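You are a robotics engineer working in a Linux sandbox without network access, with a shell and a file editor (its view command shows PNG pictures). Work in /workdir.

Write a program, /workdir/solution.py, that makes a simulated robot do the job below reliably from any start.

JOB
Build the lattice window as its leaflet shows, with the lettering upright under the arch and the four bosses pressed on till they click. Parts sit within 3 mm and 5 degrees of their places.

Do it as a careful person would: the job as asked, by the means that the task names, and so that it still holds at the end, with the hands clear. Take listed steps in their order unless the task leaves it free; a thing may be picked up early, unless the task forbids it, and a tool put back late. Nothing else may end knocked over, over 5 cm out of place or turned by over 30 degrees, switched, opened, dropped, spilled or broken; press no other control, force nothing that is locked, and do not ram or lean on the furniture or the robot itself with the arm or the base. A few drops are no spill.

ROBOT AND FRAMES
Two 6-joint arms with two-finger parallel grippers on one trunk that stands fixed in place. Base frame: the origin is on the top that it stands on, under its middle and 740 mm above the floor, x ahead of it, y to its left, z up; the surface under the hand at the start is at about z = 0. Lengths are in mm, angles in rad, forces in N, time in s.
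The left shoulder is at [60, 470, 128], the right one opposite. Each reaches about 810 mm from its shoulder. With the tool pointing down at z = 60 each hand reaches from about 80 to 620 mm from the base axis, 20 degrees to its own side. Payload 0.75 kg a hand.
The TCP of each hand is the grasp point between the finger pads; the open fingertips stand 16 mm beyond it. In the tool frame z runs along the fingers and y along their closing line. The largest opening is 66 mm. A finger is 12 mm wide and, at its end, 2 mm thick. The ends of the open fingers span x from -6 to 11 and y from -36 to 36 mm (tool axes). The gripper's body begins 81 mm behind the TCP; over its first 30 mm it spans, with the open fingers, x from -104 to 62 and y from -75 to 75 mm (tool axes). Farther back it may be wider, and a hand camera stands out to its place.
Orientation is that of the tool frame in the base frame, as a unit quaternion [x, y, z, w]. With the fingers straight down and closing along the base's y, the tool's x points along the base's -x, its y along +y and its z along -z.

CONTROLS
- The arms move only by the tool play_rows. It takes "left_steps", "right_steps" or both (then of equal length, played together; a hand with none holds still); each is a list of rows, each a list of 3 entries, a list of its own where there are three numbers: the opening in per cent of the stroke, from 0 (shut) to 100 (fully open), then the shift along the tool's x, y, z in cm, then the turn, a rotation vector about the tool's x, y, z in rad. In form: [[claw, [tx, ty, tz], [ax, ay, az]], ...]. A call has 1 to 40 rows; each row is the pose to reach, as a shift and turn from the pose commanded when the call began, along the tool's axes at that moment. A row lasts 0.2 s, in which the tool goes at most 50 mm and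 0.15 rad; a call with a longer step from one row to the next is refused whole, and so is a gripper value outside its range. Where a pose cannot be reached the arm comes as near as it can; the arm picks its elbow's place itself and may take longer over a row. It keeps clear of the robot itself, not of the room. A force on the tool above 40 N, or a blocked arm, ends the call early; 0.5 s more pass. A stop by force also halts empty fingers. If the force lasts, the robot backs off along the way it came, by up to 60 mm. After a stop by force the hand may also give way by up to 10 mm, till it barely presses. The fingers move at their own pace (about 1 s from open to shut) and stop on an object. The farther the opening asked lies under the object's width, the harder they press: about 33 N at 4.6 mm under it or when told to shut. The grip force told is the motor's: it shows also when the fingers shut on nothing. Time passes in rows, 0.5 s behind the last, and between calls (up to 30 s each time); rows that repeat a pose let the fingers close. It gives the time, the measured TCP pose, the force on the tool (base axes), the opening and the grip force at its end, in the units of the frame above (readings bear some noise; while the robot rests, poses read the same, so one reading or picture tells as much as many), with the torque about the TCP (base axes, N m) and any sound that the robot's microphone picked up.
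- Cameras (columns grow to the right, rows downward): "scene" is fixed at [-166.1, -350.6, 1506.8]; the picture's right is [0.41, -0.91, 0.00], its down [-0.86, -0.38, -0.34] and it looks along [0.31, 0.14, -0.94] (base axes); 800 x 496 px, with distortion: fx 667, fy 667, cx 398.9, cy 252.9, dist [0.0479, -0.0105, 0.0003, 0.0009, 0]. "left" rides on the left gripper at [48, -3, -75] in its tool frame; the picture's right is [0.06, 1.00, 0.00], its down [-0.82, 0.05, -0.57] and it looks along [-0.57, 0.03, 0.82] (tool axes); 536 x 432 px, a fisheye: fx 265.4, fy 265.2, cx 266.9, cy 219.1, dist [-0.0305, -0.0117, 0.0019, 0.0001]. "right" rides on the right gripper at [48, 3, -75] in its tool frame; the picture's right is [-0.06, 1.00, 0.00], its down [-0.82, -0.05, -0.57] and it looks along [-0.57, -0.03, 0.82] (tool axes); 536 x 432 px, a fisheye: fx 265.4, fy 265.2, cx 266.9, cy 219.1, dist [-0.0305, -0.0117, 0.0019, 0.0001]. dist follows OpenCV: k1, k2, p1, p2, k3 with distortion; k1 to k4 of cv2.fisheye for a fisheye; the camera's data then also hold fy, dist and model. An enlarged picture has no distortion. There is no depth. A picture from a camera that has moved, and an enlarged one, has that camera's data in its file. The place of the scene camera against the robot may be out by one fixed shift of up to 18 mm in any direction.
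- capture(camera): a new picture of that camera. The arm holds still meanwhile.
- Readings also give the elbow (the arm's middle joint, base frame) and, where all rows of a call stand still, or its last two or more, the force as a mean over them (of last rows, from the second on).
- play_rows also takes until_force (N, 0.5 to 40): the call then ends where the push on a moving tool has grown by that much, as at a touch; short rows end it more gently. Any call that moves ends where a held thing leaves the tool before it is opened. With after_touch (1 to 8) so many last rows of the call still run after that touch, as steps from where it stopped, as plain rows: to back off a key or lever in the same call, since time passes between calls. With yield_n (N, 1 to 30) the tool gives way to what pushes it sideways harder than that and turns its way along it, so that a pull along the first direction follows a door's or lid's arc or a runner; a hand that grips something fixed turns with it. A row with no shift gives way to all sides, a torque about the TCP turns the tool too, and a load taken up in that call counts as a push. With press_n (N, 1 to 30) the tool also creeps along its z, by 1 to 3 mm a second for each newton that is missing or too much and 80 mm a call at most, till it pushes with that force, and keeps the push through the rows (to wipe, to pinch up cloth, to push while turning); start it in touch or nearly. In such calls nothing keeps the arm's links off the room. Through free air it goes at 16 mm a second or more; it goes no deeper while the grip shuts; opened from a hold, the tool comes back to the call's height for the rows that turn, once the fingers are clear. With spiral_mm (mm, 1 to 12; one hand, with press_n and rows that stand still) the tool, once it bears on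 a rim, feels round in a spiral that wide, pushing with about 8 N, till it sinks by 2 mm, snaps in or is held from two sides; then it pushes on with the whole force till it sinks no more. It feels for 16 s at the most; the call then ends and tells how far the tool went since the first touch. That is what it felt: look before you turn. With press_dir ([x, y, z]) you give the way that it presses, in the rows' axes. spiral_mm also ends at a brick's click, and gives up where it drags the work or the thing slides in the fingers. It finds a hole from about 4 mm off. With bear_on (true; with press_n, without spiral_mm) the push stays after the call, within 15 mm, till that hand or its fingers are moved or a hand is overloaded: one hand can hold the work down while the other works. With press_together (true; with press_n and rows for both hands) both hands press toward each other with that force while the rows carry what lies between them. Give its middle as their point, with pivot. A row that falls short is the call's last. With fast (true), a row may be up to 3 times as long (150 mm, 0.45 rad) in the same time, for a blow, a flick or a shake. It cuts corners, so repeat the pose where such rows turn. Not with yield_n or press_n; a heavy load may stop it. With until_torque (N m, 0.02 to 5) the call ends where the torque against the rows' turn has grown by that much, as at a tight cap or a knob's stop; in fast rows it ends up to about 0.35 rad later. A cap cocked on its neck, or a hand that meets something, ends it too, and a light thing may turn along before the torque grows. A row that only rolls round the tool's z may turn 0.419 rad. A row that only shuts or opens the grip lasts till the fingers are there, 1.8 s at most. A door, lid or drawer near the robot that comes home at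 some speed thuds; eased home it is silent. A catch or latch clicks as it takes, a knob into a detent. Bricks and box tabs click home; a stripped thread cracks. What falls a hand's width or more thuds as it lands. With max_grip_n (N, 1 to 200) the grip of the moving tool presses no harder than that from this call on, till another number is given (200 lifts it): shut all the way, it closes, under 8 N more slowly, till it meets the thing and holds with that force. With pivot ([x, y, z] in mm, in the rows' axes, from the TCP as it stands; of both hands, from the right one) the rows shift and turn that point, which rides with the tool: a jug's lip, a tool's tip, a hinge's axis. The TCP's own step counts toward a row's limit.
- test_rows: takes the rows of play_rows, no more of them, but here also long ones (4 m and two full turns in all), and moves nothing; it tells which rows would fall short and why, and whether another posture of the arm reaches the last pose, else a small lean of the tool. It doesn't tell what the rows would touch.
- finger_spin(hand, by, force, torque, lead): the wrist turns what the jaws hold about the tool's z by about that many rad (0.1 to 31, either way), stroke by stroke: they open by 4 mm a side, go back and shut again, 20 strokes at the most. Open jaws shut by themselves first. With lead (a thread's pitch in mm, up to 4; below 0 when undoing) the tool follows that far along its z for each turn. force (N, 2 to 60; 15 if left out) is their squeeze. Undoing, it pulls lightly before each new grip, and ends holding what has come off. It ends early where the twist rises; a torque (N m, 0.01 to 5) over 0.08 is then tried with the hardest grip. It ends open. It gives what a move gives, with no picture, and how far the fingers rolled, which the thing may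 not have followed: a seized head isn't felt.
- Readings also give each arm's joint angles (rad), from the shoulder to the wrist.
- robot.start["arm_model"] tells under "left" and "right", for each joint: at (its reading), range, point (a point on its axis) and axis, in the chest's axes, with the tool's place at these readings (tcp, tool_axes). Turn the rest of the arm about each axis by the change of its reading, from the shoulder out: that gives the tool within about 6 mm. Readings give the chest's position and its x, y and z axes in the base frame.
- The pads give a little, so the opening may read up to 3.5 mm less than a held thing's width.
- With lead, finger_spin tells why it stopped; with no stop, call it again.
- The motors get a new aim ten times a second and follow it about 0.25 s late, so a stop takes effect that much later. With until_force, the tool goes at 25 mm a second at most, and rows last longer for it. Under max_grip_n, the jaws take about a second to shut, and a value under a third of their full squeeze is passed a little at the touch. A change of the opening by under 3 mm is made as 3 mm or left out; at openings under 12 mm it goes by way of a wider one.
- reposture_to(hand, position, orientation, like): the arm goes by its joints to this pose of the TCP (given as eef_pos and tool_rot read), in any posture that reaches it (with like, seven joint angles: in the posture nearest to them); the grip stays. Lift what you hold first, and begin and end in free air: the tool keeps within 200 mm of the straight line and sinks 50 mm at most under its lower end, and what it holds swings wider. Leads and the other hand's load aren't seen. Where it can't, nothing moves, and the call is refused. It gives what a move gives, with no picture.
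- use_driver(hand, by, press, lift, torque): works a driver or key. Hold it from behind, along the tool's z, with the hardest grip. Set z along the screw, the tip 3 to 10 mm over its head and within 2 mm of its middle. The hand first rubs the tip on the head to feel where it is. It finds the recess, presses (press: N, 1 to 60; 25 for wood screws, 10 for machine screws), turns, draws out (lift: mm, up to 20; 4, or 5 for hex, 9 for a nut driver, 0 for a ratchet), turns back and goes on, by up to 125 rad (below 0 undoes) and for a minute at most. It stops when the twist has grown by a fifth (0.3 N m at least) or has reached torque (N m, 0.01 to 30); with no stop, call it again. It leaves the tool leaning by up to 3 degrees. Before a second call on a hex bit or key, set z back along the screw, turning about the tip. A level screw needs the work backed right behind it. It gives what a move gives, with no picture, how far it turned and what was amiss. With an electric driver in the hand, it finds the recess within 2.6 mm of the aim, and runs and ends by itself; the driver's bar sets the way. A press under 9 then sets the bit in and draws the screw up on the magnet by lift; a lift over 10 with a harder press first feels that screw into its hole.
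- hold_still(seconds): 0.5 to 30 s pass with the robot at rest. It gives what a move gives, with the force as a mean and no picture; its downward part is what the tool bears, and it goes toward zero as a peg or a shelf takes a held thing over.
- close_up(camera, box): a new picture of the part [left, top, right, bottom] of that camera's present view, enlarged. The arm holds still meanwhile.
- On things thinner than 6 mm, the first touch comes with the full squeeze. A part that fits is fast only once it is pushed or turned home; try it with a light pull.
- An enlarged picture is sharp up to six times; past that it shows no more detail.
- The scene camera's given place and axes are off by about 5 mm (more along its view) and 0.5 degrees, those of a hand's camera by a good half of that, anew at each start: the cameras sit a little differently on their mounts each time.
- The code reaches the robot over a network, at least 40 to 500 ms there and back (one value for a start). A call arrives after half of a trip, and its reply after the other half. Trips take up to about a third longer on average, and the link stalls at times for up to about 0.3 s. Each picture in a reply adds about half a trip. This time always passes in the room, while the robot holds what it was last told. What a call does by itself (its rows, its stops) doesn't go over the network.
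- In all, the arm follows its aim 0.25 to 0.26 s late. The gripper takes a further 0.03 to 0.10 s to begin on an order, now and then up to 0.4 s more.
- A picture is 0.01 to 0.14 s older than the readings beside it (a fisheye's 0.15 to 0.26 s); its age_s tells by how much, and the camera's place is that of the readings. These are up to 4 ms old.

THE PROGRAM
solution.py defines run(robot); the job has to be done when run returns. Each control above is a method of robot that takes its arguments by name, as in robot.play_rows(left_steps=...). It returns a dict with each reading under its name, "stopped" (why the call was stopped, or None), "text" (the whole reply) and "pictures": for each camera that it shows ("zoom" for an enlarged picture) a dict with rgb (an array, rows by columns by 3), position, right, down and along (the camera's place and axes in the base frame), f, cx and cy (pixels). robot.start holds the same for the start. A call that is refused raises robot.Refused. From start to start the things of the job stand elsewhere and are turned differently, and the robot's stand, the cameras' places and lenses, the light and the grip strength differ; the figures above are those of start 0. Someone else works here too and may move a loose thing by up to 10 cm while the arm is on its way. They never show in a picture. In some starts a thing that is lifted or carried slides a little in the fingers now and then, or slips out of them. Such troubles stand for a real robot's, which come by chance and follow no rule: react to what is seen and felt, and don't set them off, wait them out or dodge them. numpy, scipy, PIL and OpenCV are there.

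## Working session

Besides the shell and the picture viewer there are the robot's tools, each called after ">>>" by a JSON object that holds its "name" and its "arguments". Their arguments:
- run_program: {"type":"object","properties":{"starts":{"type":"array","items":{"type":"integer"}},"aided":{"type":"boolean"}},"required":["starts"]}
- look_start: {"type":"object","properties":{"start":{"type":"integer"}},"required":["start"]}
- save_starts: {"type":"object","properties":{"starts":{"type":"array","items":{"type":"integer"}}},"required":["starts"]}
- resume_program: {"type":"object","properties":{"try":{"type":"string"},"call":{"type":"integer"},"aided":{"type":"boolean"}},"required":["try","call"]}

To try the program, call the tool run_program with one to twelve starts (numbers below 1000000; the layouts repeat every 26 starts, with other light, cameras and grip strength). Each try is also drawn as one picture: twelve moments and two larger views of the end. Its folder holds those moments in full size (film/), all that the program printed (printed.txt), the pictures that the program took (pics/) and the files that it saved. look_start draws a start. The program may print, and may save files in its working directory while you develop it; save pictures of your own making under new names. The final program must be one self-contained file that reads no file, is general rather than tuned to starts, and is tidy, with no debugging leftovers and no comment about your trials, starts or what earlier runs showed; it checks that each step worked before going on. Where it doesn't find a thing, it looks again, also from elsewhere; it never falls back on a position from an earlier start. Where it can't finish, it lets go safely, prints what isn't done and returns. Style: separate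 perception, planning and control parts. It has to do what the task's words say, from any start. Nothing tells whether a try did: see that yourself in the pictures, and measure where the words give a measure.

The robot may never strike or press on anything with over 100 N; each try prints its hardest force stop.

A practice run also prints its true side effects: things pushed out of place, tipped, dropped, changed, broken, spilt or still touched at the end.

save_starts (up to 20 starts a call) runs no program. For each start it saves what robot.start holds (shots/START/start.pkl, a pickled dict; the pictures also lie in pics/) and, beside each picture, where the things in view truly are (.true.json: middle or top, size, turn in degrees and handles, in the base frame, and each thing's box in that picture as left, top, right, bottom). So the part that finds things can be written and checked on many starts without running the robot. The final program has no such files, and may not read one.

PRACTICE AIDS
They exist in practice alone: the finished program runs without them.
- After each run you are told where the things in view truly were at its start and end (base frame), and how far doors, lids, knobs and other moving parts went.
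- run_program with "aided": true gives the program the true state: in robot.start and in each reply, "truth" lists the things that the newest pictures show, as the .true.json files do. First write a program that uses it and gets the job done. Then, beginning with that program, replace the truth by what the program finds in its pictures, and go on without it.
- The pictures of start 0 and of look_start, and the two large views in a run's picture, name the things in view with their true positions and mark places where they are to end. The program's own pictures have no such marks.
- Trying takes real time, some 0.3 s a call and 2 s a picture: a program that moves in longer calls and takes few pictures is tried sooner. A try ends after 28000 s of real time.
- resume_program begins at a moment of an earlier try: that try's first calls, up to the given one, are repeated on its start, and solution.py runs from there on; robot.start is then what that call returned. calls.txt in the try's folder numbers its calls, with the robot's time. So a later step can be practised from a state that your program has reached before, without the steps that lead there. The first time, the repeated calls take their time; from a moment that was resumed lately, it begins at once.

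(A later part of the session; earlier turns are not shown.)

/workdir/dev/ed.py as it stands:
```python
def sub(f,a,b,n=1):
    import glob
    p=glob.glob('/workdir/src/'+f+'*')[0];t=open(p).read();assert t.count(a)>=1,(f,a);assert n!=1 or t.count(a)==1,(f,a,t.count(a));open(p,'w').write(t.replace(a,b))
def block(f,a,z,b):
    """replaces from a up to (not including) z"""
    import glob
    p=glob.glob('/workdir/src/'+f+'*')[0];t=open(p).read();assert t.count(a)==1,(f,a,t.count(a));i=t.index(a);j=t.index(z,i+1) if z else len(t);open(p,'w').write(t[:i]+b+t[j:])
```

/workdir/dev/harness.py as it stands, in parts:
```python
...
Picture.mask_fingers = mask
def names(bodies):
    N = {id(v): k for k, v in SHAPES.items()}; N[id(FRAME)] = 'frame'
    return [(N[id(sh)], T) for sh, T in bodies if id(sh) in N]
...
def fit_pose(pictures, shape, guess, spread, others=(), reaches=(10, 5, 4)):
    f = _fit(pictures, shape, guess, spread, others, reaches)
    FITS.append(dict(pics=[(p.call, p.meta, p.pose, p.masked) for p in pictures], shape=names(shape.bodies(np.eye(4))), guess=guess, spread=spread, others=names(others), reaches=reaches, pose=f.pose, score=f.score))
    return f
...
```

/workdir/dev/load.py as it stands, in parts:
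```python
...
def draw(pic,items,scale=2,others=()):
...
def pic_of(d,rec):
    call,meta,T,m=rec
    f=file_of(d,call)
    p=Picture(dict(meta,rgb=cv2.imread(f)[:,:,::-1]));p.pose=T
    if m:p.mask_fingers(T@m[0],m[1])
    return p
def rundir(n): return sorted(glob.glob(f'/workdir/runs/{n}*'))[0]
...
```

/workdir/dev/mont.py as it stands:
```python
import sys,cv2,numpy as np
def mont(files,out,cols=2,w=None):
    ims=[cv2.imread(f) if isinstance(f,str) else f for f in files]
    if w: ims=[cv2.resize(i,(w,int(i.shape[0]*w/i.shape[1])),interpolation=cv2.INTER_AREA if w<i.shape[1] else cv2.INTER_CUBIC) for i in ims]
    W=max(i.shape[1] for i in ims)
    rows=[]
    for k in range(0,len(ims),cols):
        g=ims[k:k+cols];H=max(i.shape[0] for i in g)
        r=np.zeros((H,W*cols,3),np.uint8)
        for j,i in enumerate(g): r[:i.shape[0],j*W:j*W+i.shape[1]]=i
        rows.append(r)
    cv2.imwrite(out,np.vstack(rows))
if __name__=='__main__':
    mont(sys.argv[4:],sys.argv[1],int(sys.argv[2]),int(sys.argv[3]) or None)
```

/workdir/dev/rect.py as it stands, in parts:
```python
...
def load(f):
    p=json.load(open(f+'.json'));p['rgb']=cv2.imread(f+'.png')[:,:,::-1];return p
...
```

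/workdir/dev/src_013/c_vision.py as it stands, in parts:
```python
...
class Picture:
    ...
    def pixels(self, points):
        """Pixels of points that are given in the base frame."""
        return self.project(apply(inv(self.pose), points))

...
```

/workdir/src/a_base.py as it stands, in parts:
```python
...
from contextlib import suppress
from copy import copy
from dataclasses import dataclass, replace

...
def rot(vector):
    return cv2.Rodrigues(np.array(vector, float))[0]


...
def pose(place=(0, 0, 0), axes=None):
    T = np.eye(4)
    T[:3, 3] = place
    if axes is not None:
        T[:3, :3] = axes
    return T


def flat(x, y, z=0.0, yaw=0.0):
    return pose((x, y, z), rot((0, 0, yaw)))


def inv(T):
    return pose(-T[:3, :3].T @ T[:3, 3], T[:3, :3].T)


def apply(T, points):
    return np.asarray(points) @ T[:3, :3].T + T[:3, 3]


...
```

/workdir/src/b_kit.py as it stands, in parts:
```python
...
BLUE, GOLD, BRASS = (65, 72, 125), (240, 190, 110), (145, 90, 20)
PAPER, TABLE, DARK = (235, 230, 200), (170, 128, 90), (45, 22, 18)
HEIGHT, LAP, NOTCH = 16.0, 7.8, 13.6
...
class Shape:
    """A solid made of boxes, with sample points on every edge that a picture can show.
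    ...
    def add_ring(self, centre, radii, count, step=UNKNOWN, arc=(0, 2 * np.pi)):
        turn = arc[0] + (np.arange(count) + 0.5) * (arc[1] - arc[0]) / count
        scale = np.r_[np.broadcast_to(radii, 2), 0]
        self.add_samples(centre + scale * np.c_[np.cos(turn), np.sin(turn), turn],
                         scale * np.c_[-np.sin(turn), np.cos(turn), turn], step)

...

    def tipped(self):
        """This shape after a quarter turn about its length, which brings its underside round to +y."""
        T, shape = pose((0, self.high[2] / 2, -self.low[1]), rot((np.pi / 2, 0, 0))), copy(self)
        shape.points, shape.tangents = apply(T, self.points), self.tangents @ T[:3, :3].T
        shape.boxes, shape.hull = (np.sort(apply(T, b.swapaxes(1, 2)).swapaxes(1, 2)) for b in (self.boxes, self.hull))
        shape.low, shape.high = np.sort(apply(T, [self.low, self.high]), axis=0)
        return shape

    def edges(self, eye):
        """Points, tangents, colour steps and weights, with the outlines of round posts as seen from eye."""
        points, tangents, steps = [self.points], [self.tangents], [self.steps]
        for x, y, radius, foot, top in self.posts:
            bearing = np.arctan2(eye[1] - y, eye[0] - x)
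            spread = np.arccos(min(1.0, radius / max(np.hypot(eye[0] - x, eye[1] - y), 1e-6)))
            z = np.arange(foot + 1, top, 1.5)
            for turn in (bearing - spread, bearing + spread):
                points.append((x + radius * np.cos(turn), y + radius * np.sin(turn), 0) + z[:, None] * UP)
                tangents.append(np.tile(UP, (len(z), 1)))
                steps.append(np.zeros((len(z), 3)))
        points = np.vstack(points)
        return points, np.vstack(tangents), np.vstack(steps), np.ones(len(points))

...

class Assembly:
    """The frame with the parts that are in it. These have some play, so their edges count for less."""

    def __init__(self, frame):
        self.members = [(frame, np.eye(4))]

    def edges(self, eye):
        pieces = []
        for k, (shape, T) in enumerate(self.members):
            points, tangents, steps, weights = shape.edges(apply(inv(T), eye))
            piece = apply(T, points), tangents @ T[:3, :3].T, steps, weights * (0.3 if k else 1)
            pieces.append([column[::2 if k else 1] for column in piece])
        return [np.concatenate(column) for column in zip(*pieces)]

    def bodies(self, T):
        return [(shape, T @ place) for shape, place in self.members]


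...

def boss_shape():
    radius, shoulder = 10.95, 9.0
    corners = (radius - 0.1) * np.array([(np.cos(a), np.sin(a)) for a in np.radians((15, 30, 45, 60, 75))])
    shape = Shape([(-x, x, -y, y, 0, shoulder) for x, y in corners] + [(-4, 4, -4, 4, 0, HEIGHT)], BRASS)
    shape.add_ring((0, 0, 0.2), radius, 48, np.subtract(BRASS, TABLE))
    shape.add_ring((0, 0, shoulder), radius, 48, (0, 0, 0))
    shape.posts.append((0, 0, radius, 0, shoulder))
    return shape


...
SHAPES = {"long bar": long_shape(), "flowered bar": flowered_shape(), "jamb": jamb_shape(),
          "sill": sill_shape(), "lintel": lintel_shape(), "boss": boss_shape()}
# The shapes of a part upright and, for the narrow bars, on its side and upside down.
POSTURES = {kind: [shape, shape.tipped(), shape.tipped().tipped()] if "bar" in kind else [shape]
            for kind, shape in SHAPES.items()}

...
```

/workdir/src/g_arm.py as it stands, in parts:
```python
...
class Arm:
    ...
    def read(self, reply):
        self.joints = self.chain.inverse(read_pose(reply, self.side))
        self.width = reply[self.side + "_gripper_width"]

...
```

```bash
cd /workdir && awk '$1>=800' runs/019_start36/notes.txt | grep -v "appr\|press " | cut -c1-220 | head -150
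```

```text
800   down [-0.9 -0.4 2.9 2.2 5.3 -0.8]
805   frame 0.63 397.50 [-0.2 -0.9 0.9 4. 0.2 0.4]
805  SEATED 0.73 84.00 [-0.7 -0.1 1.5 -1.3 12.3 -0. ]
808   frame 0.60 668.17 [-0. -0.8 0.6 3.3 -1. 1.6]
818    TEXT heard: snap
820 CHECKPOINT t 1532.10 cpu 119.84
820 MOVE boss right 5.14 seat None from [ 449.5 -263.2] to [184.5 5.6] grip 0.00 0.00
823   part 0.83 84.00 [ 0.3 -0.5 -1.6 -0. 0. 0. ]
825   part 0.77 83.00 [-0.2 -0.2 -0.9 -1.2 -0.2 0. ]
826   at grip [-0.1 0.5 0.8 0. 0.9 -5.3]
827   width 21.10 [-0.1 0.6 0.8 0.1 0.9 -5.3]
829   held 0.78 0.78 46.00 [ 0.1 0.1 0.3 -5.3 0.1 -0. ]
832    TEXT stopped in row 9 (right hand): the held thing left the tool; the commanded pose is now the measured one
832 SLIP [ 359.3 -119.3 64.8]
832 MISHAP the boss slipped out of the fingers
839   blob boss 0 0.68 [ 399.9 -157.7 0. ] 24.59
840 CHECKPOINT t 1575.60 cpu 128.58
840 MOVE boss right 5.26 seat None from [ 399.9 -157.7] to [184.5 5.6] grip 0.00 0.00
842   part 0.64 83.00 [ 2.8 -0.8 -1.8 0.4 -0.3 0. ]
844   part 0.52 82.00 [ 0.1 0.9 1.6 -0.2 -0.7 -0. ]
845   at grip [-0.5 -0.3 -0.5 1.8 -4.5 -5.6]
846   width 22.80 [ 0. -0.2 0.3 1.7 -4.5 -5.7]
848   held 0.32 0.43 45.00 [-0.6 -1.1 6.5 -0.3 -0.5 -0. ]
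852   held 0.44 0.44 45.00 [-0.3 0. 0.3 -0.7 0.2 -0.1]
868 CHECKPOINT t 1617.70 cpu 137.51
868 MOVE boss left 0.14 seat 1 from [184. 6.3] to [409.6 107. ] grip 0.00 0.00
873   part 0.47 83.00 [-6.2 -0.4 6.3 -0.2 -0.2 -0.1]
878   part 0.37 82.00 [ 0.8 -1. 4.2 -0.2 0.2 -0. ]
878 MISHAP the boss is not where it was
893   blob boss 0 0.70 [177.6 4.1 0. ] 19.02
894 CHECKPOINT t 1655.50 cpu 139.21
894 MOVE boss left 0.14 seat 1 from [177.6 4.1] to [409.6 107. ] grip 0.00 0.00
897   part 0.48 83.00 [ 0.4 -1.4 5.1 -0.2 0.2 -0. ]
900   part 0.32 83.00 [-1.3 -0.9 1. -0.2 -0.3 -0. ]
900 MISHAP the boss is not where it was
915   blob boss 0 0.70 [177.9 2.5 0. ] 19.80
916 CHECKPOINT t 1684.20 cpu 141.22
916 MOVE boss left 0.15 seat 1 from [177.9 2.5] to [409.6 107. ] grip 0.00 0.00
919   part 0.51 84.00 [-0.9 -1.7 -2.2 -0.2 -0.3 0. ]
922   part 0.35 83.00 [-0.2 -1.8 -0.4 -0.1 -0.1 0. ]
922 MISHAP the boss is not where it was
937   blob boss 0 0.66 [177.8 4. 0. ] 19.11
938 CHECKPOINT t 1712.50 cpu 143.08
938 MOVE boss left 0.15 seat 1 from [177.8 4. ] to [409.6 107. ] grip 0.00 0.00
941   part 0.53 84.00 [ 0.3 -1.1 4.8 -0.5 0.2 -0. ]
944   part 0.38 83.00 [-1.7 -0.1 1.1 -0.7 -0.2 -0. ]
944 MISHAP the boss is not where it was
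959   blob boss 0 0.68 [178.3 3.4 0. ] 18.38
960 CHECKPOINT t 1741.50 cpu 145.32
960 MOVE boss left 0.16 seat 1 from [178.3 3.4] to [409.6 107. ] grip 0.00 0.00
963   part 0.56 83.00 [-1.1 -1.3 0.3 -0.3 0. 0. ]
968   part 0.50 83.00 [ 1. -1.2 1. -0.4 0.1 -0. ]
970   at grip [ 3.3 -1.4 -0.1 7.1 1.2 2.7]
971   width 22.10 [ 3.5 -0.9 1.5 1.2 2.5 2.7]
974   held 0.28 0.47 42.00 [ 0.8 -1.3 8.1 -1.1 -0.5 -0. ]
979   held 0.39 0.39 42.00 [0.1 0.1 0.2 0.9 0.7 0. ]
983   frame 0.69 227.09 [ 0.2 -0.3 0.2 2.1 1.3 -1.4]
984   held 0.50 0.59 37.00 [-0.5 1.5 4.5 -2.7 -1.2 0. ]
990   hover [ 0.6 0.4 12.3 -6.4 -1.7 3.9]
991   peck [ 1. -1.9 8.5 -8.8 -12.9 6.7]
997   frame 0.68 210.74 [-0. -0.2 0.4 1.2 0.6 -2.1]
998   held 0.35 0.28 30.00 [-0.2 -0.2 -0.4 2.1 -0.5 0. ]
1001   hover [-0.3 0. 10.3 4.3 -0. 0.7]
1002   peck [-1.2 -0.5 7.8 -1.4 2.6 2.9]
1006   frame 0.67 219.68 [-0. 0. 0.4 1.5 1.4 -1.1]
1007   held 0.37 0.34 31.00 [-0. -0.2 -0.2 1.3 0.3 -0. ]
1011   hover [ 0.4 -0.1 11.9 -0.7 -2.2 -0.1]
1012   peck [-0.3 -0.1 7.6 -3.4 -5.1 0.3]
1016   frame 0.67 220.99 [ 0.1 0. 0.4 1.5 1.1 -1.4]
1017   held 0.34 0.43 34.00 [ 3.3 -8.7 -3.4 7.4 -2.9 -0. ]
1020   hover [-0.5 0.1 10.8 -1.7 -0. -1.7]
1021   peck [-0.4 -0.2 4.9 -0.2 1.3 -1.3]
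1022   down [-0.5 -0. 4.2 -1.6 -0.2 -1.2]
1027   frame 0.62 477.41 [-0.2 -0.1 0.6 -0.7 1.1 -1.7]
1027  SEATED 0.15 84.00 [ 1.7 -0.4 6.8 -0.1 2.9 -0. ]
1027 MISHAP the boss does not show in its seat
1034   blob boss 0 0.72 [383.4 134.1 29.8] 18.38
1035 CHECKPOINT t 1858.40 cpu 150.65
1035 MOVE boss left 3.00 seat None from [383.4 134.1] to [480. 282.] grip 0.00 0.40
1037   part 0.51 69.00 [ 1.8 -9.9 -0.8 -2.9 -9.8 -0. ]
1040   part 0.42 51.00 [ 1.3 -1.3 -4.9 0.6 -3.3 0. ]
1040 MISHAP the boss is not where it was
1051   blob boss 0 0.75 [382.2 135.2 0. ] 22.36
1052 CHECKPOINT t 1908.70 cpu 169.73
1052 MOVE boss left 35.85 seat 1 from [382.2 135.2] to [409.6 107. ] grip 0.00 0.40
1054   part 0.57 85.00 [-2.7 -2. 2.9 -0.2 -0. -0. ]
1057    TEXT stopped in row 8 (left hand): the force on the tool passed its limit at 44 N (the readings are from after the stop); the commanded pose is now the measured one
1057 MISHAP the left arm was stopped: stopped in row 8 (left hand): the force on the tool passed its limit at 44 N (the readings are from after the stop); the commanded pose is now the measured one
1067   blob boss 0 0.69 [381.2 134.9 0. ] 21.01
```

```bash
cd /workdir && cat dev/show.py dev/load.py; ls runs/019_start36 runs/019_start36/film; cat runs/019_start36/printed.txt
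```

```text
"""show.py RUN cols width call call ... : pictures with the fitted overlays"""
from load import *
d=rundir(sys.argv[1]);_,F=pickle.load(open(d+'/log.pkl','rb'));ims=[]
for c in map(int,sys.argv[4:]):
    fs=[(f,r) for f in F for r in f['pics'] if r[0]==c]
    if not fs: im=cv2.imread(file_of(d,c))
    else:
        p=pic_of(d,fs[-1][1])
        im=draw(p,[(shp(n),p.pose@inv(r[2])@f['pose']@M) for f,r in fs[-2:] for n,M in f['shape']],2)
    cv2.putText(im,str(c),(5,40),0,1.4,(0,255,255),2);ims.append(im)
mont(ims,'/workdir/dev/a.jpg',int(sys.argv[2]),int(sys.argv[3]))
import sys,glob,pickle,time,json,os
sys.path.insert(0,'/workdir/dev')
from mont import mont
for f in sorted(glob.glob('/workdir/src/*.py'))+['/workdir/dev/harness.py']: exec(compile(open(f).read(),f,'exec'))
np.set_printoptions(precision=2,suppress=True,linewidth=220)
def draw(pic,items,scale=2,others=()):
    im=cv2.resize(np.clip(pic.rgb*(0.6+0.4*pic.usable[...,None]),0,255).astype(np.uint8)[:,:,::-1],None,fx=scale,fy=scale,interpolation=cv2.INTER_CUBIC)
    for i,(sh,T) in enumerate(items):
        p=EdgeProbe(pic,sh,T,list(others)+[b for j,b in enumerate(items) if j!=i],4)
        if not p.count:continue
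        m,t=p.match(np.zeros(p.count),1.)
        for o,tt,w in zip(p.origin,t,p.weight):
            c=(0,255,0) if tt>.45 else (255,0,255)
            if w<.2:c=(255,255,0)
            x,y=np.rint((o+.5)*scale-.5).astype(int);im[y:y+2,x:x+2]=c
    return im
def truth_of(s):
    th={}
    for f in glob.glob(f'/workdir/shots/{s}/pics/*.true.json'):
        for t in json.load(open(f))['things']: th[(t['name'],tuple(t['centre']))]=t
    return list(th.values())
class Fake:
    Refused=KeyError
    def __init__(s,n): s.start=pickle.load(open(f'/workdir/shots/{n}/start.pkl','rb'));s.start['truth']=truth_of(n)
def shp(n): return FRAME if n=='frame' else SHAPES[n]
def pic_of(d,rec):
    call,meta,T,m=rec
    f=file_of(d,call)
    p=Picture(dict(meta,rgb=cv2.imread(f)[:,:,::-1]));p.pose=T
    if m:p.mask_fingers(T@m[0],m[1])
    return p
def rundir(n): return sorted(glob.glob(f'/workdir/runs/{n}*'))[0]
def file_of(d,call): return f'{d}/own/{call}.png'
if os.path.exists('/workdir/dev/a.jpg'): os.remove('/workdir/dev/a.jpg')
runs/019_start36:
calls.txt
film
film.png
log.pkl
notes.txt
own
pics
printed.txt
solution.py

runs/019_start36/film:
00_0s.png
01_55s.png
02_99s.png
03_199s.png
04_320s.png
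05_490s.png
06_675s.png
07_925s.png
08_1143s.png
09_1410s.png
10_1649s.png
11_1975s.png
Trying again, since the long bar is not where it was.
Trying again, since the flowered bar slipped out of the fingers.
Trying again, since the jamb slipped out of the fingers.
Trying again, since the boss slipped out of the fingers.
Trying again, since the boss is not where it was.
Trying again, since the boss is not where it was.
Trying again, since the boss is not where it was.
Trying again, since the boss is not where it was.
Trying again, since the boss does not show in its seat.
Trying again, since the boss is not where it was.
Trying again, since the left arm was stopped: stopped in row 8 (left hand): the force on the tool passed its limit at 44 N (the readings are from after the stop); the commanded pose is now the measured one.
The window is not finished: too many tries with a boss failed; not in place: 1 x boss.
```

```bash
cd /workdir/dev && python3 show.py 019_start36 4 480 823 825 829 842 844 848 878 974 984 1027 1040 1054
```

```text
(no output)
```

View /workdir/dev/a.jpg

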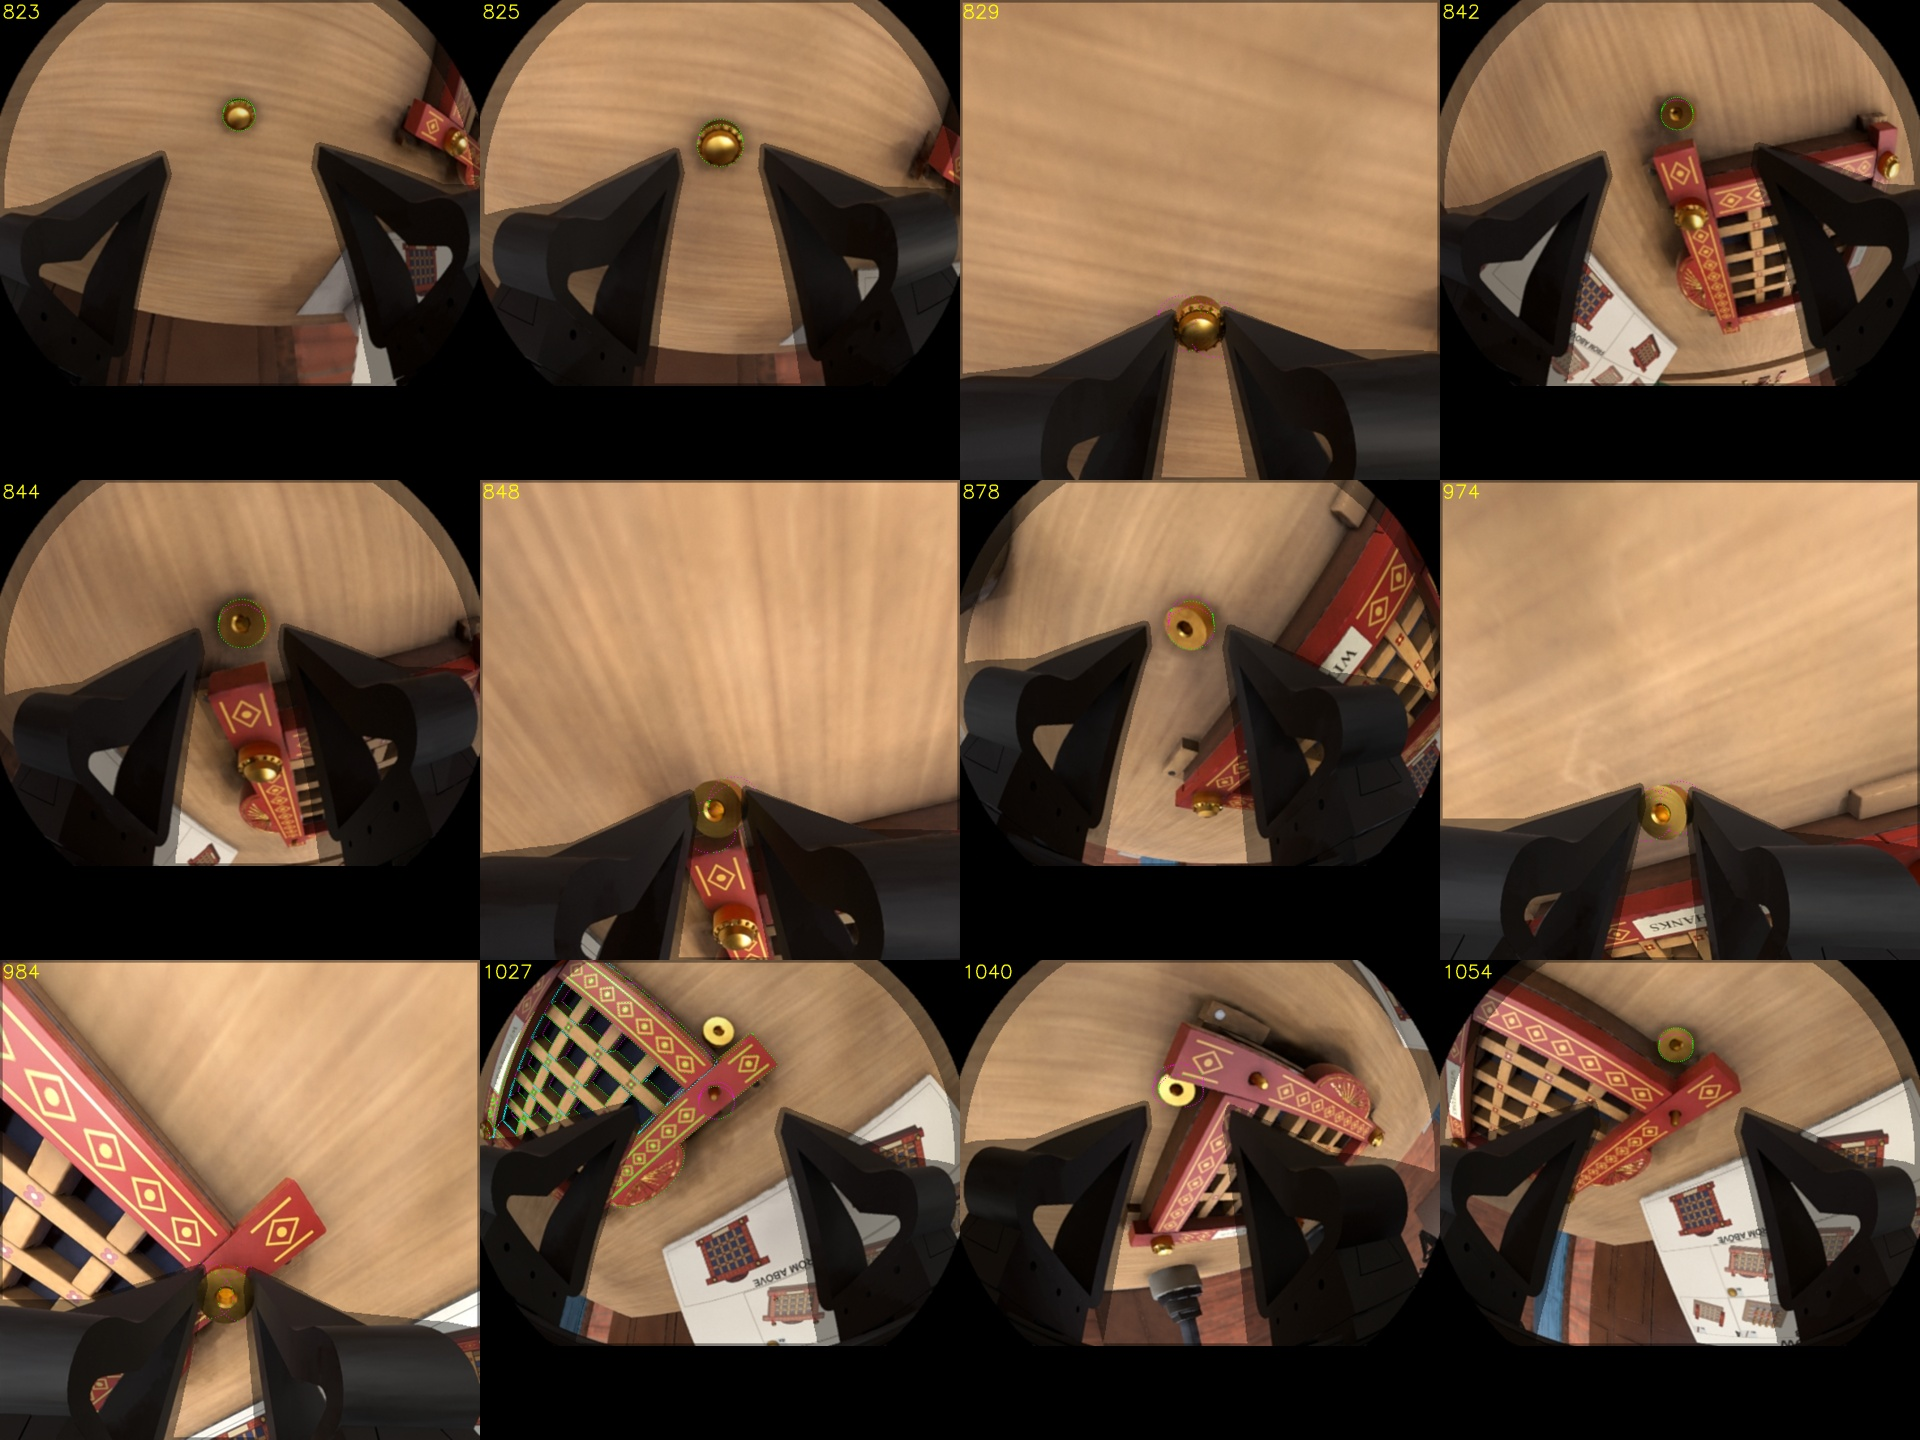

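```bash
cd /workdir && for d in runs/01[2-9]_*; do echo "== $d: $(cat $d/printed.txt | sed 's/Trying again, since //' | cut -c1-60 | tr '\n' '|' | cut -c1-600)"; grep -h SLIP $d/notes.txt | tr '\n' ' '; echo; done
```

```text
== runs/012_start26: the long bar is not where it was.|the right arm was stopped: stopped in row 7 (right hand): th|the right arm was stopped: stopped in row 7 (right hand): th|ne 1681, in run|    builder.stand_back()|    ~~~~~~~~~~~~~~~~~~^^|  File "solution.py", line 1666, in stand_back|    with suppress(Mishap):|         ^^^^^^^^|NameError: name 'suppress' is not defined||

== runs/012_start31: the fingers do not get down beside the flowered bar.|ne 1681, in run|    builder.stand_back()|    ~~~~~~~~~~~~~~~~~~^^|  File "solution.py", line 1666, in stand_back|    with suppress(Mishap):|         ^^^^^^^^|NameError: name 'suppress' is not defined||

== runs/012_start32: ne 1681, in run|    builder.stand_back()|    ~~~~~~~~~~~~~~~~~~^^|  File "solution.py", line 1666, in stand_back|    with suppress(Mishap):|         ^^^^^^^^|NameError: name 'suppress' is not defined||

== runs/012_start50: the fingers do not get down beside the flowered bar.|ne 1681, in run|    builder.stand_back()|    ~~~~~~~~~~~~~~~~~~^^|  File "solution.py", line 1666, in stand_back|    with suppress(Mishap):|         ^^^^^^^^|NameError: name 'suppress' is not defined||

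== runs/013_start26: the right arm was stopped: stopped in row 6 (right hand): th|the long bar is not where it was.|the long bar is not where it was.|the long bar is not where it was.|the long bar is not where it was.|the long bar is not where it was.|the long bar is not where it was.|the long bar is not where it was.|the long bar is not where it was.|the long bar is not where it was.|the long bar is not where it was.|the long bar is not where it was.|The window is not finished, since too many tries with a long|

== runs/013_start31: The window is built.|

== runs/013_start32: the left arm was stopped: stopped in row 5 (left hand): the |The window is built.|

== runs/013_start50: The window is built.|

== runs/014_start26: t), 'rb')).load()|                    ~~~~^^^^^^^^^^^^^^^^^^^^^^^^^^^^^^^^^^^^|FileNotFoundError: [Errno 2] No such file or directory: '/wo||

== runs/015_start26: the long bar is not where it was.|the boss is not where it was.|the boss is not where it was.|the long bar is not where it was.|the boss is not where it was.|the boss is not where it was.|the boss is not where it was.|the boss is not where it was.|CRASH ap(f"too many tries with a {kind} failed")|<run_path>.Mishap: too many tries with a long bar failed||

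== runs/016_start26: the long bar is not where it was.|CRASH ap(f"too many tries with a {kind} failed")|<run_path>.Mishap: too many tries with a long bar failed||

== runs/017_start26: the left arm was stopped: stopped in row 9 (left hand): the |

== runs/018_start26: 

== runs/019_start27: the boss is not where it was.|The window is built.|

== runs/019_start28: the long bar is not where it was.|The window is built.|

== runs/019_start29: the flowered bar is not where it was.|The window is built.|

== runs/019_start30: the jamb is not where it was.|the fingers do not get down beside the boss.|The window is built.|

== runs/019_start33: the flowered bar slipped out of the fingers.|something lies under the flowered bar.|something lies under the flowered bar.|the long bar slipped out of the fingers.|something lies under the flowered bar.|the left arm was stopped: stopped in row 7 (left hand): the |the long bar slipped out of the fingers.|something lies under the flowered bar.|The window is not finished: too many tries with a long bar f|
122 SLIP [209.7 334. 68.2] 392 SLIP [ 385.4 -333.7 65.6] 563 SLIP [ 419.7 -334.3 64.8] 
== runs/019_start34: The window is built.|

== runs/019_start35: The window is built.|

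== runs/019_start36: the long bar is not where it was.|the flowered bar slipped out of the fingers.|the jamb slipped out of the fingers.|the boss slipped out of the fingers.|the boss is not where it was.|the boss is not where it was.|the boss is not where it was.|the boss is not where it was.|the boss does not show in its seat.|the boss is not where it was.|the left arm was stopped: stopped in row 8 (left hand): the |The window is not finished: too many tries with a boss faile|
326 SLIP [ 337.1 -190.8 22.7] 511 SLIP [ 343.8 -372.9 23. ] 832 SLIP [ 359.3 -119.3 64.8] 
```

```bash
cd /workdir && cat > dev/crop.py <<'E'
"""crop.py RUN half calls... : crops round the last fit in these pictures"""
from load import *
d=rundir(sys.argv[1]);_,F=pickle.load(open(d+'/log.pkl','rb'));ims=[];h=int(sys.argv[2])
for c in map(int,sys.argv[3:]):
    fs=[(f,r) for f in F for r in f['pics'] if r[0]==c and f['shape'] and f['shape'][0][0]=='boss']
    if not fs: continue
    f,r=fs[-1];p=pic_of(d,r);x,y=p.pixels(apply(f['pose'],(0,0,8)))
    im=cv2.getRectSubPix(p.rgb.astype(np.uint8)[:,:,::-1].copy(),(2*h,2*h),(float(x),float(y)))
    im=cv2.resize(im,(320,320),interpolation=cv2.INTER_CUBIC);cv2.putText(im,str(c),(5,25),0,.8,(0,255,255),2);ims.append(im)
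mont(ims,'/workdir/dev/a.jpg',6,320)
E
cd dev && python3 crop.py 019_start36 42 823 825 829 842 844 848 873 878 897 900 919 922 941 944 963 968 974 1054
```

```text
(no output)
```

View /workdir/dev/a.jpg

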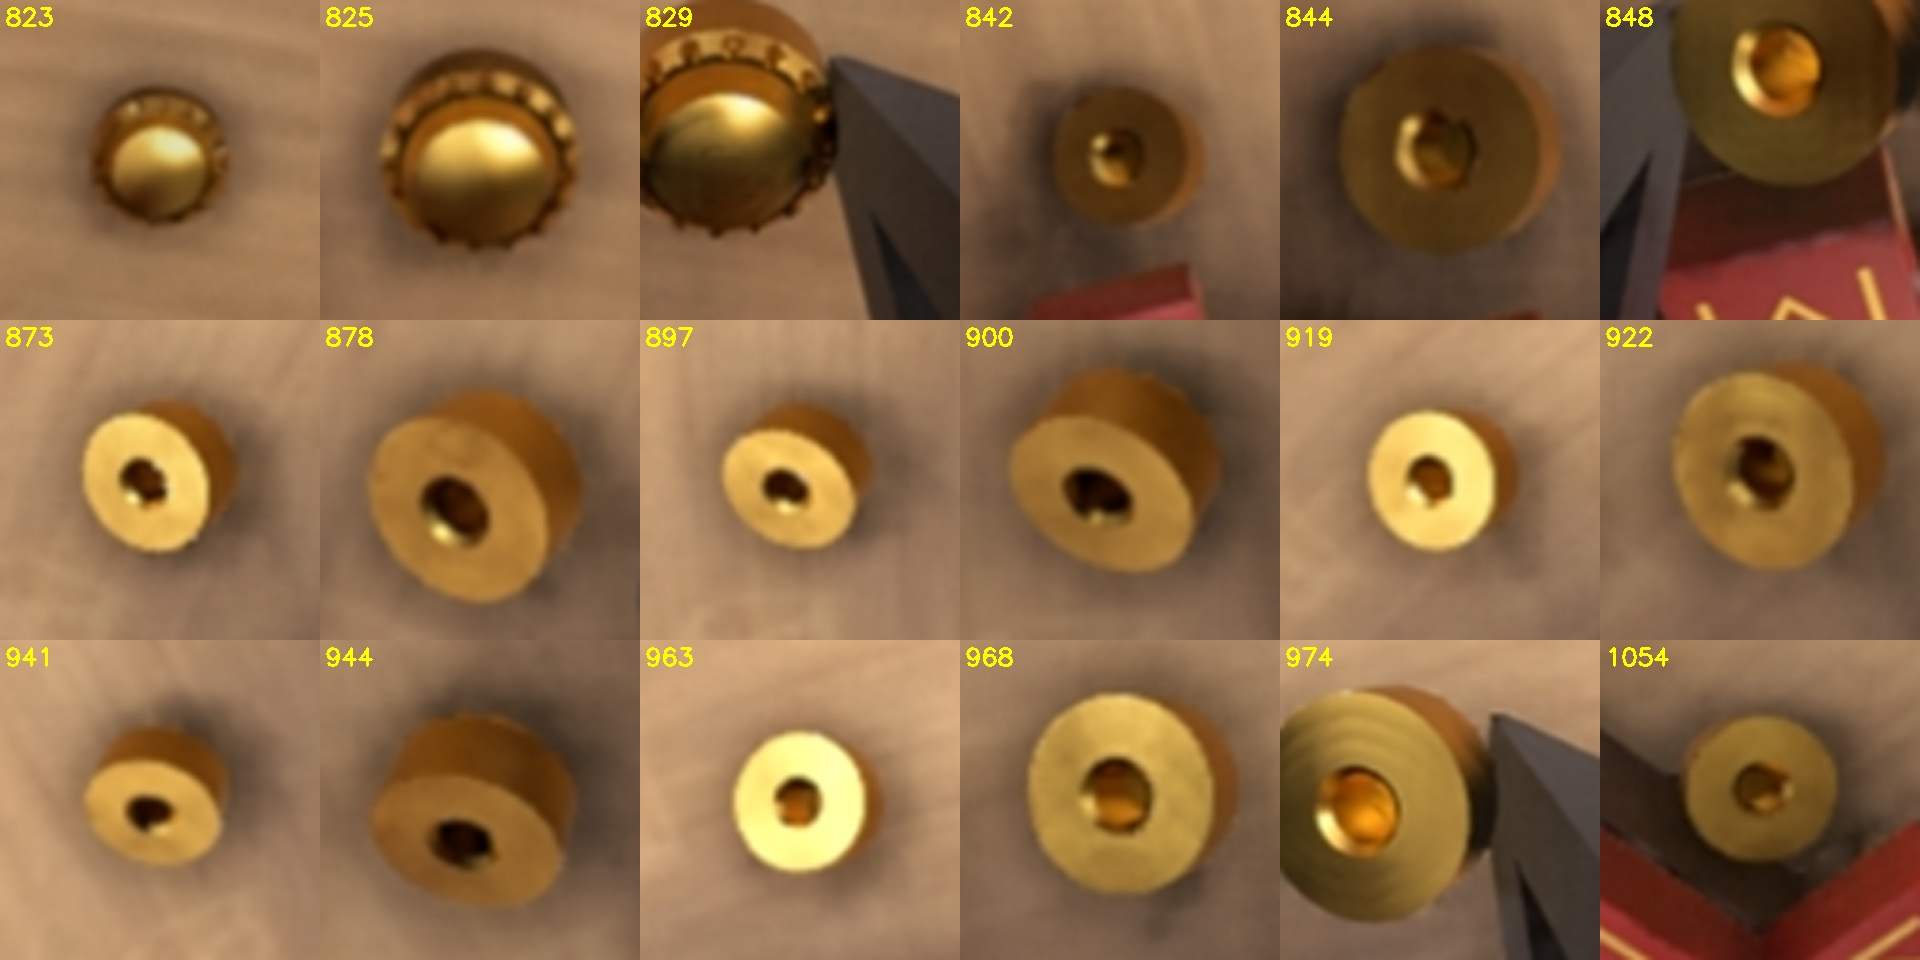

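```bash
cd /workdir && cp -r src dev/src_019
cat dev/ed.py; cat > dev/p1.py <<'E'
exec(open('/workdir/dev/ed.py').read())
block('b_kit', '    def tipped(self):', '    def edges(self, eye):', '')
sub('b_kit', '''class Assembly:''', '''def placed_edges(shape, T, eye):
    points, tangents, steps, weights = shape.edges(apply(inv(T), eye))
    return apply(T, points), tangents @ T[:3, :3].T, steps, weights


class Tipped(Shape):
    """A shape that lies on the table turned about its x, the way that brings its underside round to +y."""

    def __init__(self, shape, angle):
        turn = rot((angle, 0, 0))
        corners = np.array([corner for box in shape.boxes for corner in itertools.product(*box)]) @ turn.T
        low, high = corners.min(0), corners.max(0)
        shift = -np.array([0, (low[1] + high[1]) / 2, low[2]])
        super().__init__(np.c_[low + shift, high + shift], shape.colours[0])
        self.upright, self.angle, self.place = shape, angle, pose(shift, turn)

    def edges(self, eye):
        return placed_edges(self.upright, self.place, eye)

    def bodies(self, T):
        return [(self.upright, T @ self.place)]


class Assembly:''')
sub('b_kit', '''            points, tangents, steps, weights = shape.edges(apply(inv(T), eye))
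            piece = apply(T, points), tangents @ T[:3, :3].T, steps, weights * (0.3 if k else 1)
            pieces.append([column[::2 if k else 1] for column in piece])
''', '''            *columns, weights = placed_edges(shape, T, eye)
            pieces.append([column[::2] for column in (*columns, 0.3 * weights)] if k else (*columns, weights))
''')
sub('b_kit', '''def boss_shape():
    radius, shoulder = 10.95, 9.0
    corners = (radius - 0.1) * np.array([(np.cos(a), np.sin(a)) for a in np.radians((15, 30, 45, 60, 75))])
    shape = Shape([(-x, x, -y, y, 0, shoulder) for x, y in corners] + [(-4, 4, -4, 4, 0, HEIGHT)], BRASS)
    shape.add_ring((0, 0, 0.2), radius, 48, np.subtract(BRASS, TABLE))
''', '''def boss_shape(fallen=False):
    radius, shoulder = 10.95, 9.0
    corners = (radius - 0.1) * np.array([(np.cos(a), np.sin(a)) for a in np.radians((15, 30, 45, 60, 75))])
    shape = Shape([(-x, x, -y, y, 0, shoulder) for x, y in corners] + [(-4, 4, -4, 4, 0, HEIGHT)], BRASS)
    shape.add_ring((0, 0, 0.2), radius, 48, (0, 0, 0) if fallen else np.subtract(BRASS, TABLE))
    shape.add_ring((0, 0, 0), 3.5, 24, (0, 0, 0))
''')
sub('b_kit', '''POSTURES = {kind: [shape, shape.tipped(), shape.tipped().tipped()] if "bar" in kind else [shape]
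            for kind, shape in SHAPES.items()}''', '''POSTURES = {kind: [shape, Tipped(shape, np.pi / 2), Tipped(shape, np.pi)] for kind, shape in SHAPES.items()}
POSTURES["boss"][1:] = [Tipped(boss_shape(fallen=True), angle) for angle in (np.pi / 2, 2.6)]''')
sub('a_base', 'from copy import copy\n', '')
E
python3 dev/p1.py && cat > dev/v1.py <<'E'
from load import *
# fit the fallen boss freely in several pictures of the same resting place
d=rundir('019_start36');_,F=pickle.load(open(d+'/log.pkl','rb'))
sh=boss_shape(True);ims=[]
for c in (842,844,873,878,897,900,919,922,941,944,963,968):
    f,r=[(f,r) for f in F for r in f['pics'] if r[0]==c][-1]
    p=pic_of(d,r);S=POSTURES['boss'][2]
    fits=[fit_pose([p],S,flat(*f['pose'][:2,3],0,h),[3,3,1.5,.08,.02,.3],(),(15,8,5,4)) for h in np.arange(8)*np.pi/4]
    b=max(fits,key=score_of);T=b.pose@S.place
    print(c,'%.2f'%b.score,T[:3,3],'tilt %.0f head %.0f'%(np.degrees(np.arccos(T[2,2])),np.degrees(np.arctan2(T[1,2],T[0,2]))),np.array([x.score for x in fits]))
    im=draw(p,[(S,b.pose)],4);x,y=p.pixels(apply(T,(0,0,5)))*4
    ims.append(cv2.getRectSubPix(im,(320,320),(float(x),float(y))))
mont(ims,'/workdir/dev/a.jpg',6,320)
E
sed -i 's/^def names(bodies):/def names(bodies):\n    bodies = [c for sh, T in bodies for c in sh.bodies(T)]/' dev/harness.py; cd dev && python3 v1.py
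```

```text
def sub(f,a,b,n=1):
    import glob
    p=glob.glob('/workdir/src/'+f+'*')[0];t=open(p).read();assert t.count(a)>=1,(f,a);assert n!=1 or t.count(a)==1,(f,a,t.count(a));open(p,'w').write(t.replace(a,b))
def block(f,a,z,b):
    """replaces from a up to (not including) z"""
    import glob
    p=glob.glob('/workdir/src/'+f+'*')[0];t=open(p).read();assert t.count(a)==1,(f,a,t.count(a));i=t.index(a);j=t.index(z,i+1) if z else len(t);open(p,'w').write(t[:i]+b+t[j:])
842 0.64 [ 401.65 -159.67   14.62] tilt 153 head 123 [0.43 0.61 0.62 0.63 0.64 0.63 0.64 0.44]
844 0.64 [ 401.36 -160.1    15.86] tilt 153 head 126 [0.34 0.36 0.61 0.62 0.6  0.63 0.64 0.33]
873 0.79 [176.34   2.43  16.09] tilt 154 head 33 [0.61 0.58 0.79 0.79 0.78 0.49 0.49 0.61]
878 0.66 [176.69   2.54  15.97] tilt 153 head 34 [0.54 0.52 0.66 0.66 0.65 0.39 0.39 0.54]
897 0.81 [176.73   2.54  15.98] tilt 154 head 35 [0.57 0.57 0.8  0.81 0.81 0.51 0.5  0.58]
900 0.66 [176.95   1.85  15.71] tilt 153 head 37 [0.43 0.42 0.64 0.65 0.66 0.39 0.4  0.42]
919 0.78 [176.72   2.51  15.98] tilt 154 head 33 [0.69 0.62 0.78 0.78 0.76 0.48 0.49 0.67]
922 0.64 [176.58   2.35  15.89] tilt 153 head 34 [0.53 0.5  0.63 0.64 0.35 0.4  0.4  0.38]
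941 0.78 [176.7    2.43  15.59] tilt 154 head 35 [0.55 0.54 0.78 0.78 0.77 0.5  0.56 0.53]
944 0.68 [176.88   2.49  16.14] tilt 153 head 35 [0.45 0.46 0.66 0.68 0.67 0.46 0.46 0.43]
963 0.82 [176.45   2.43  16.84] tilt 155 head 34 [0.7  0.77 0.76 0.82 0.81 0.54 0.5  0.65]
968 0.71 [176.04   2.98  16.24] tilt 153 head 35 [0.65 0.63 0.62 0.7  0.71 0.41 0.4  0.38]
```

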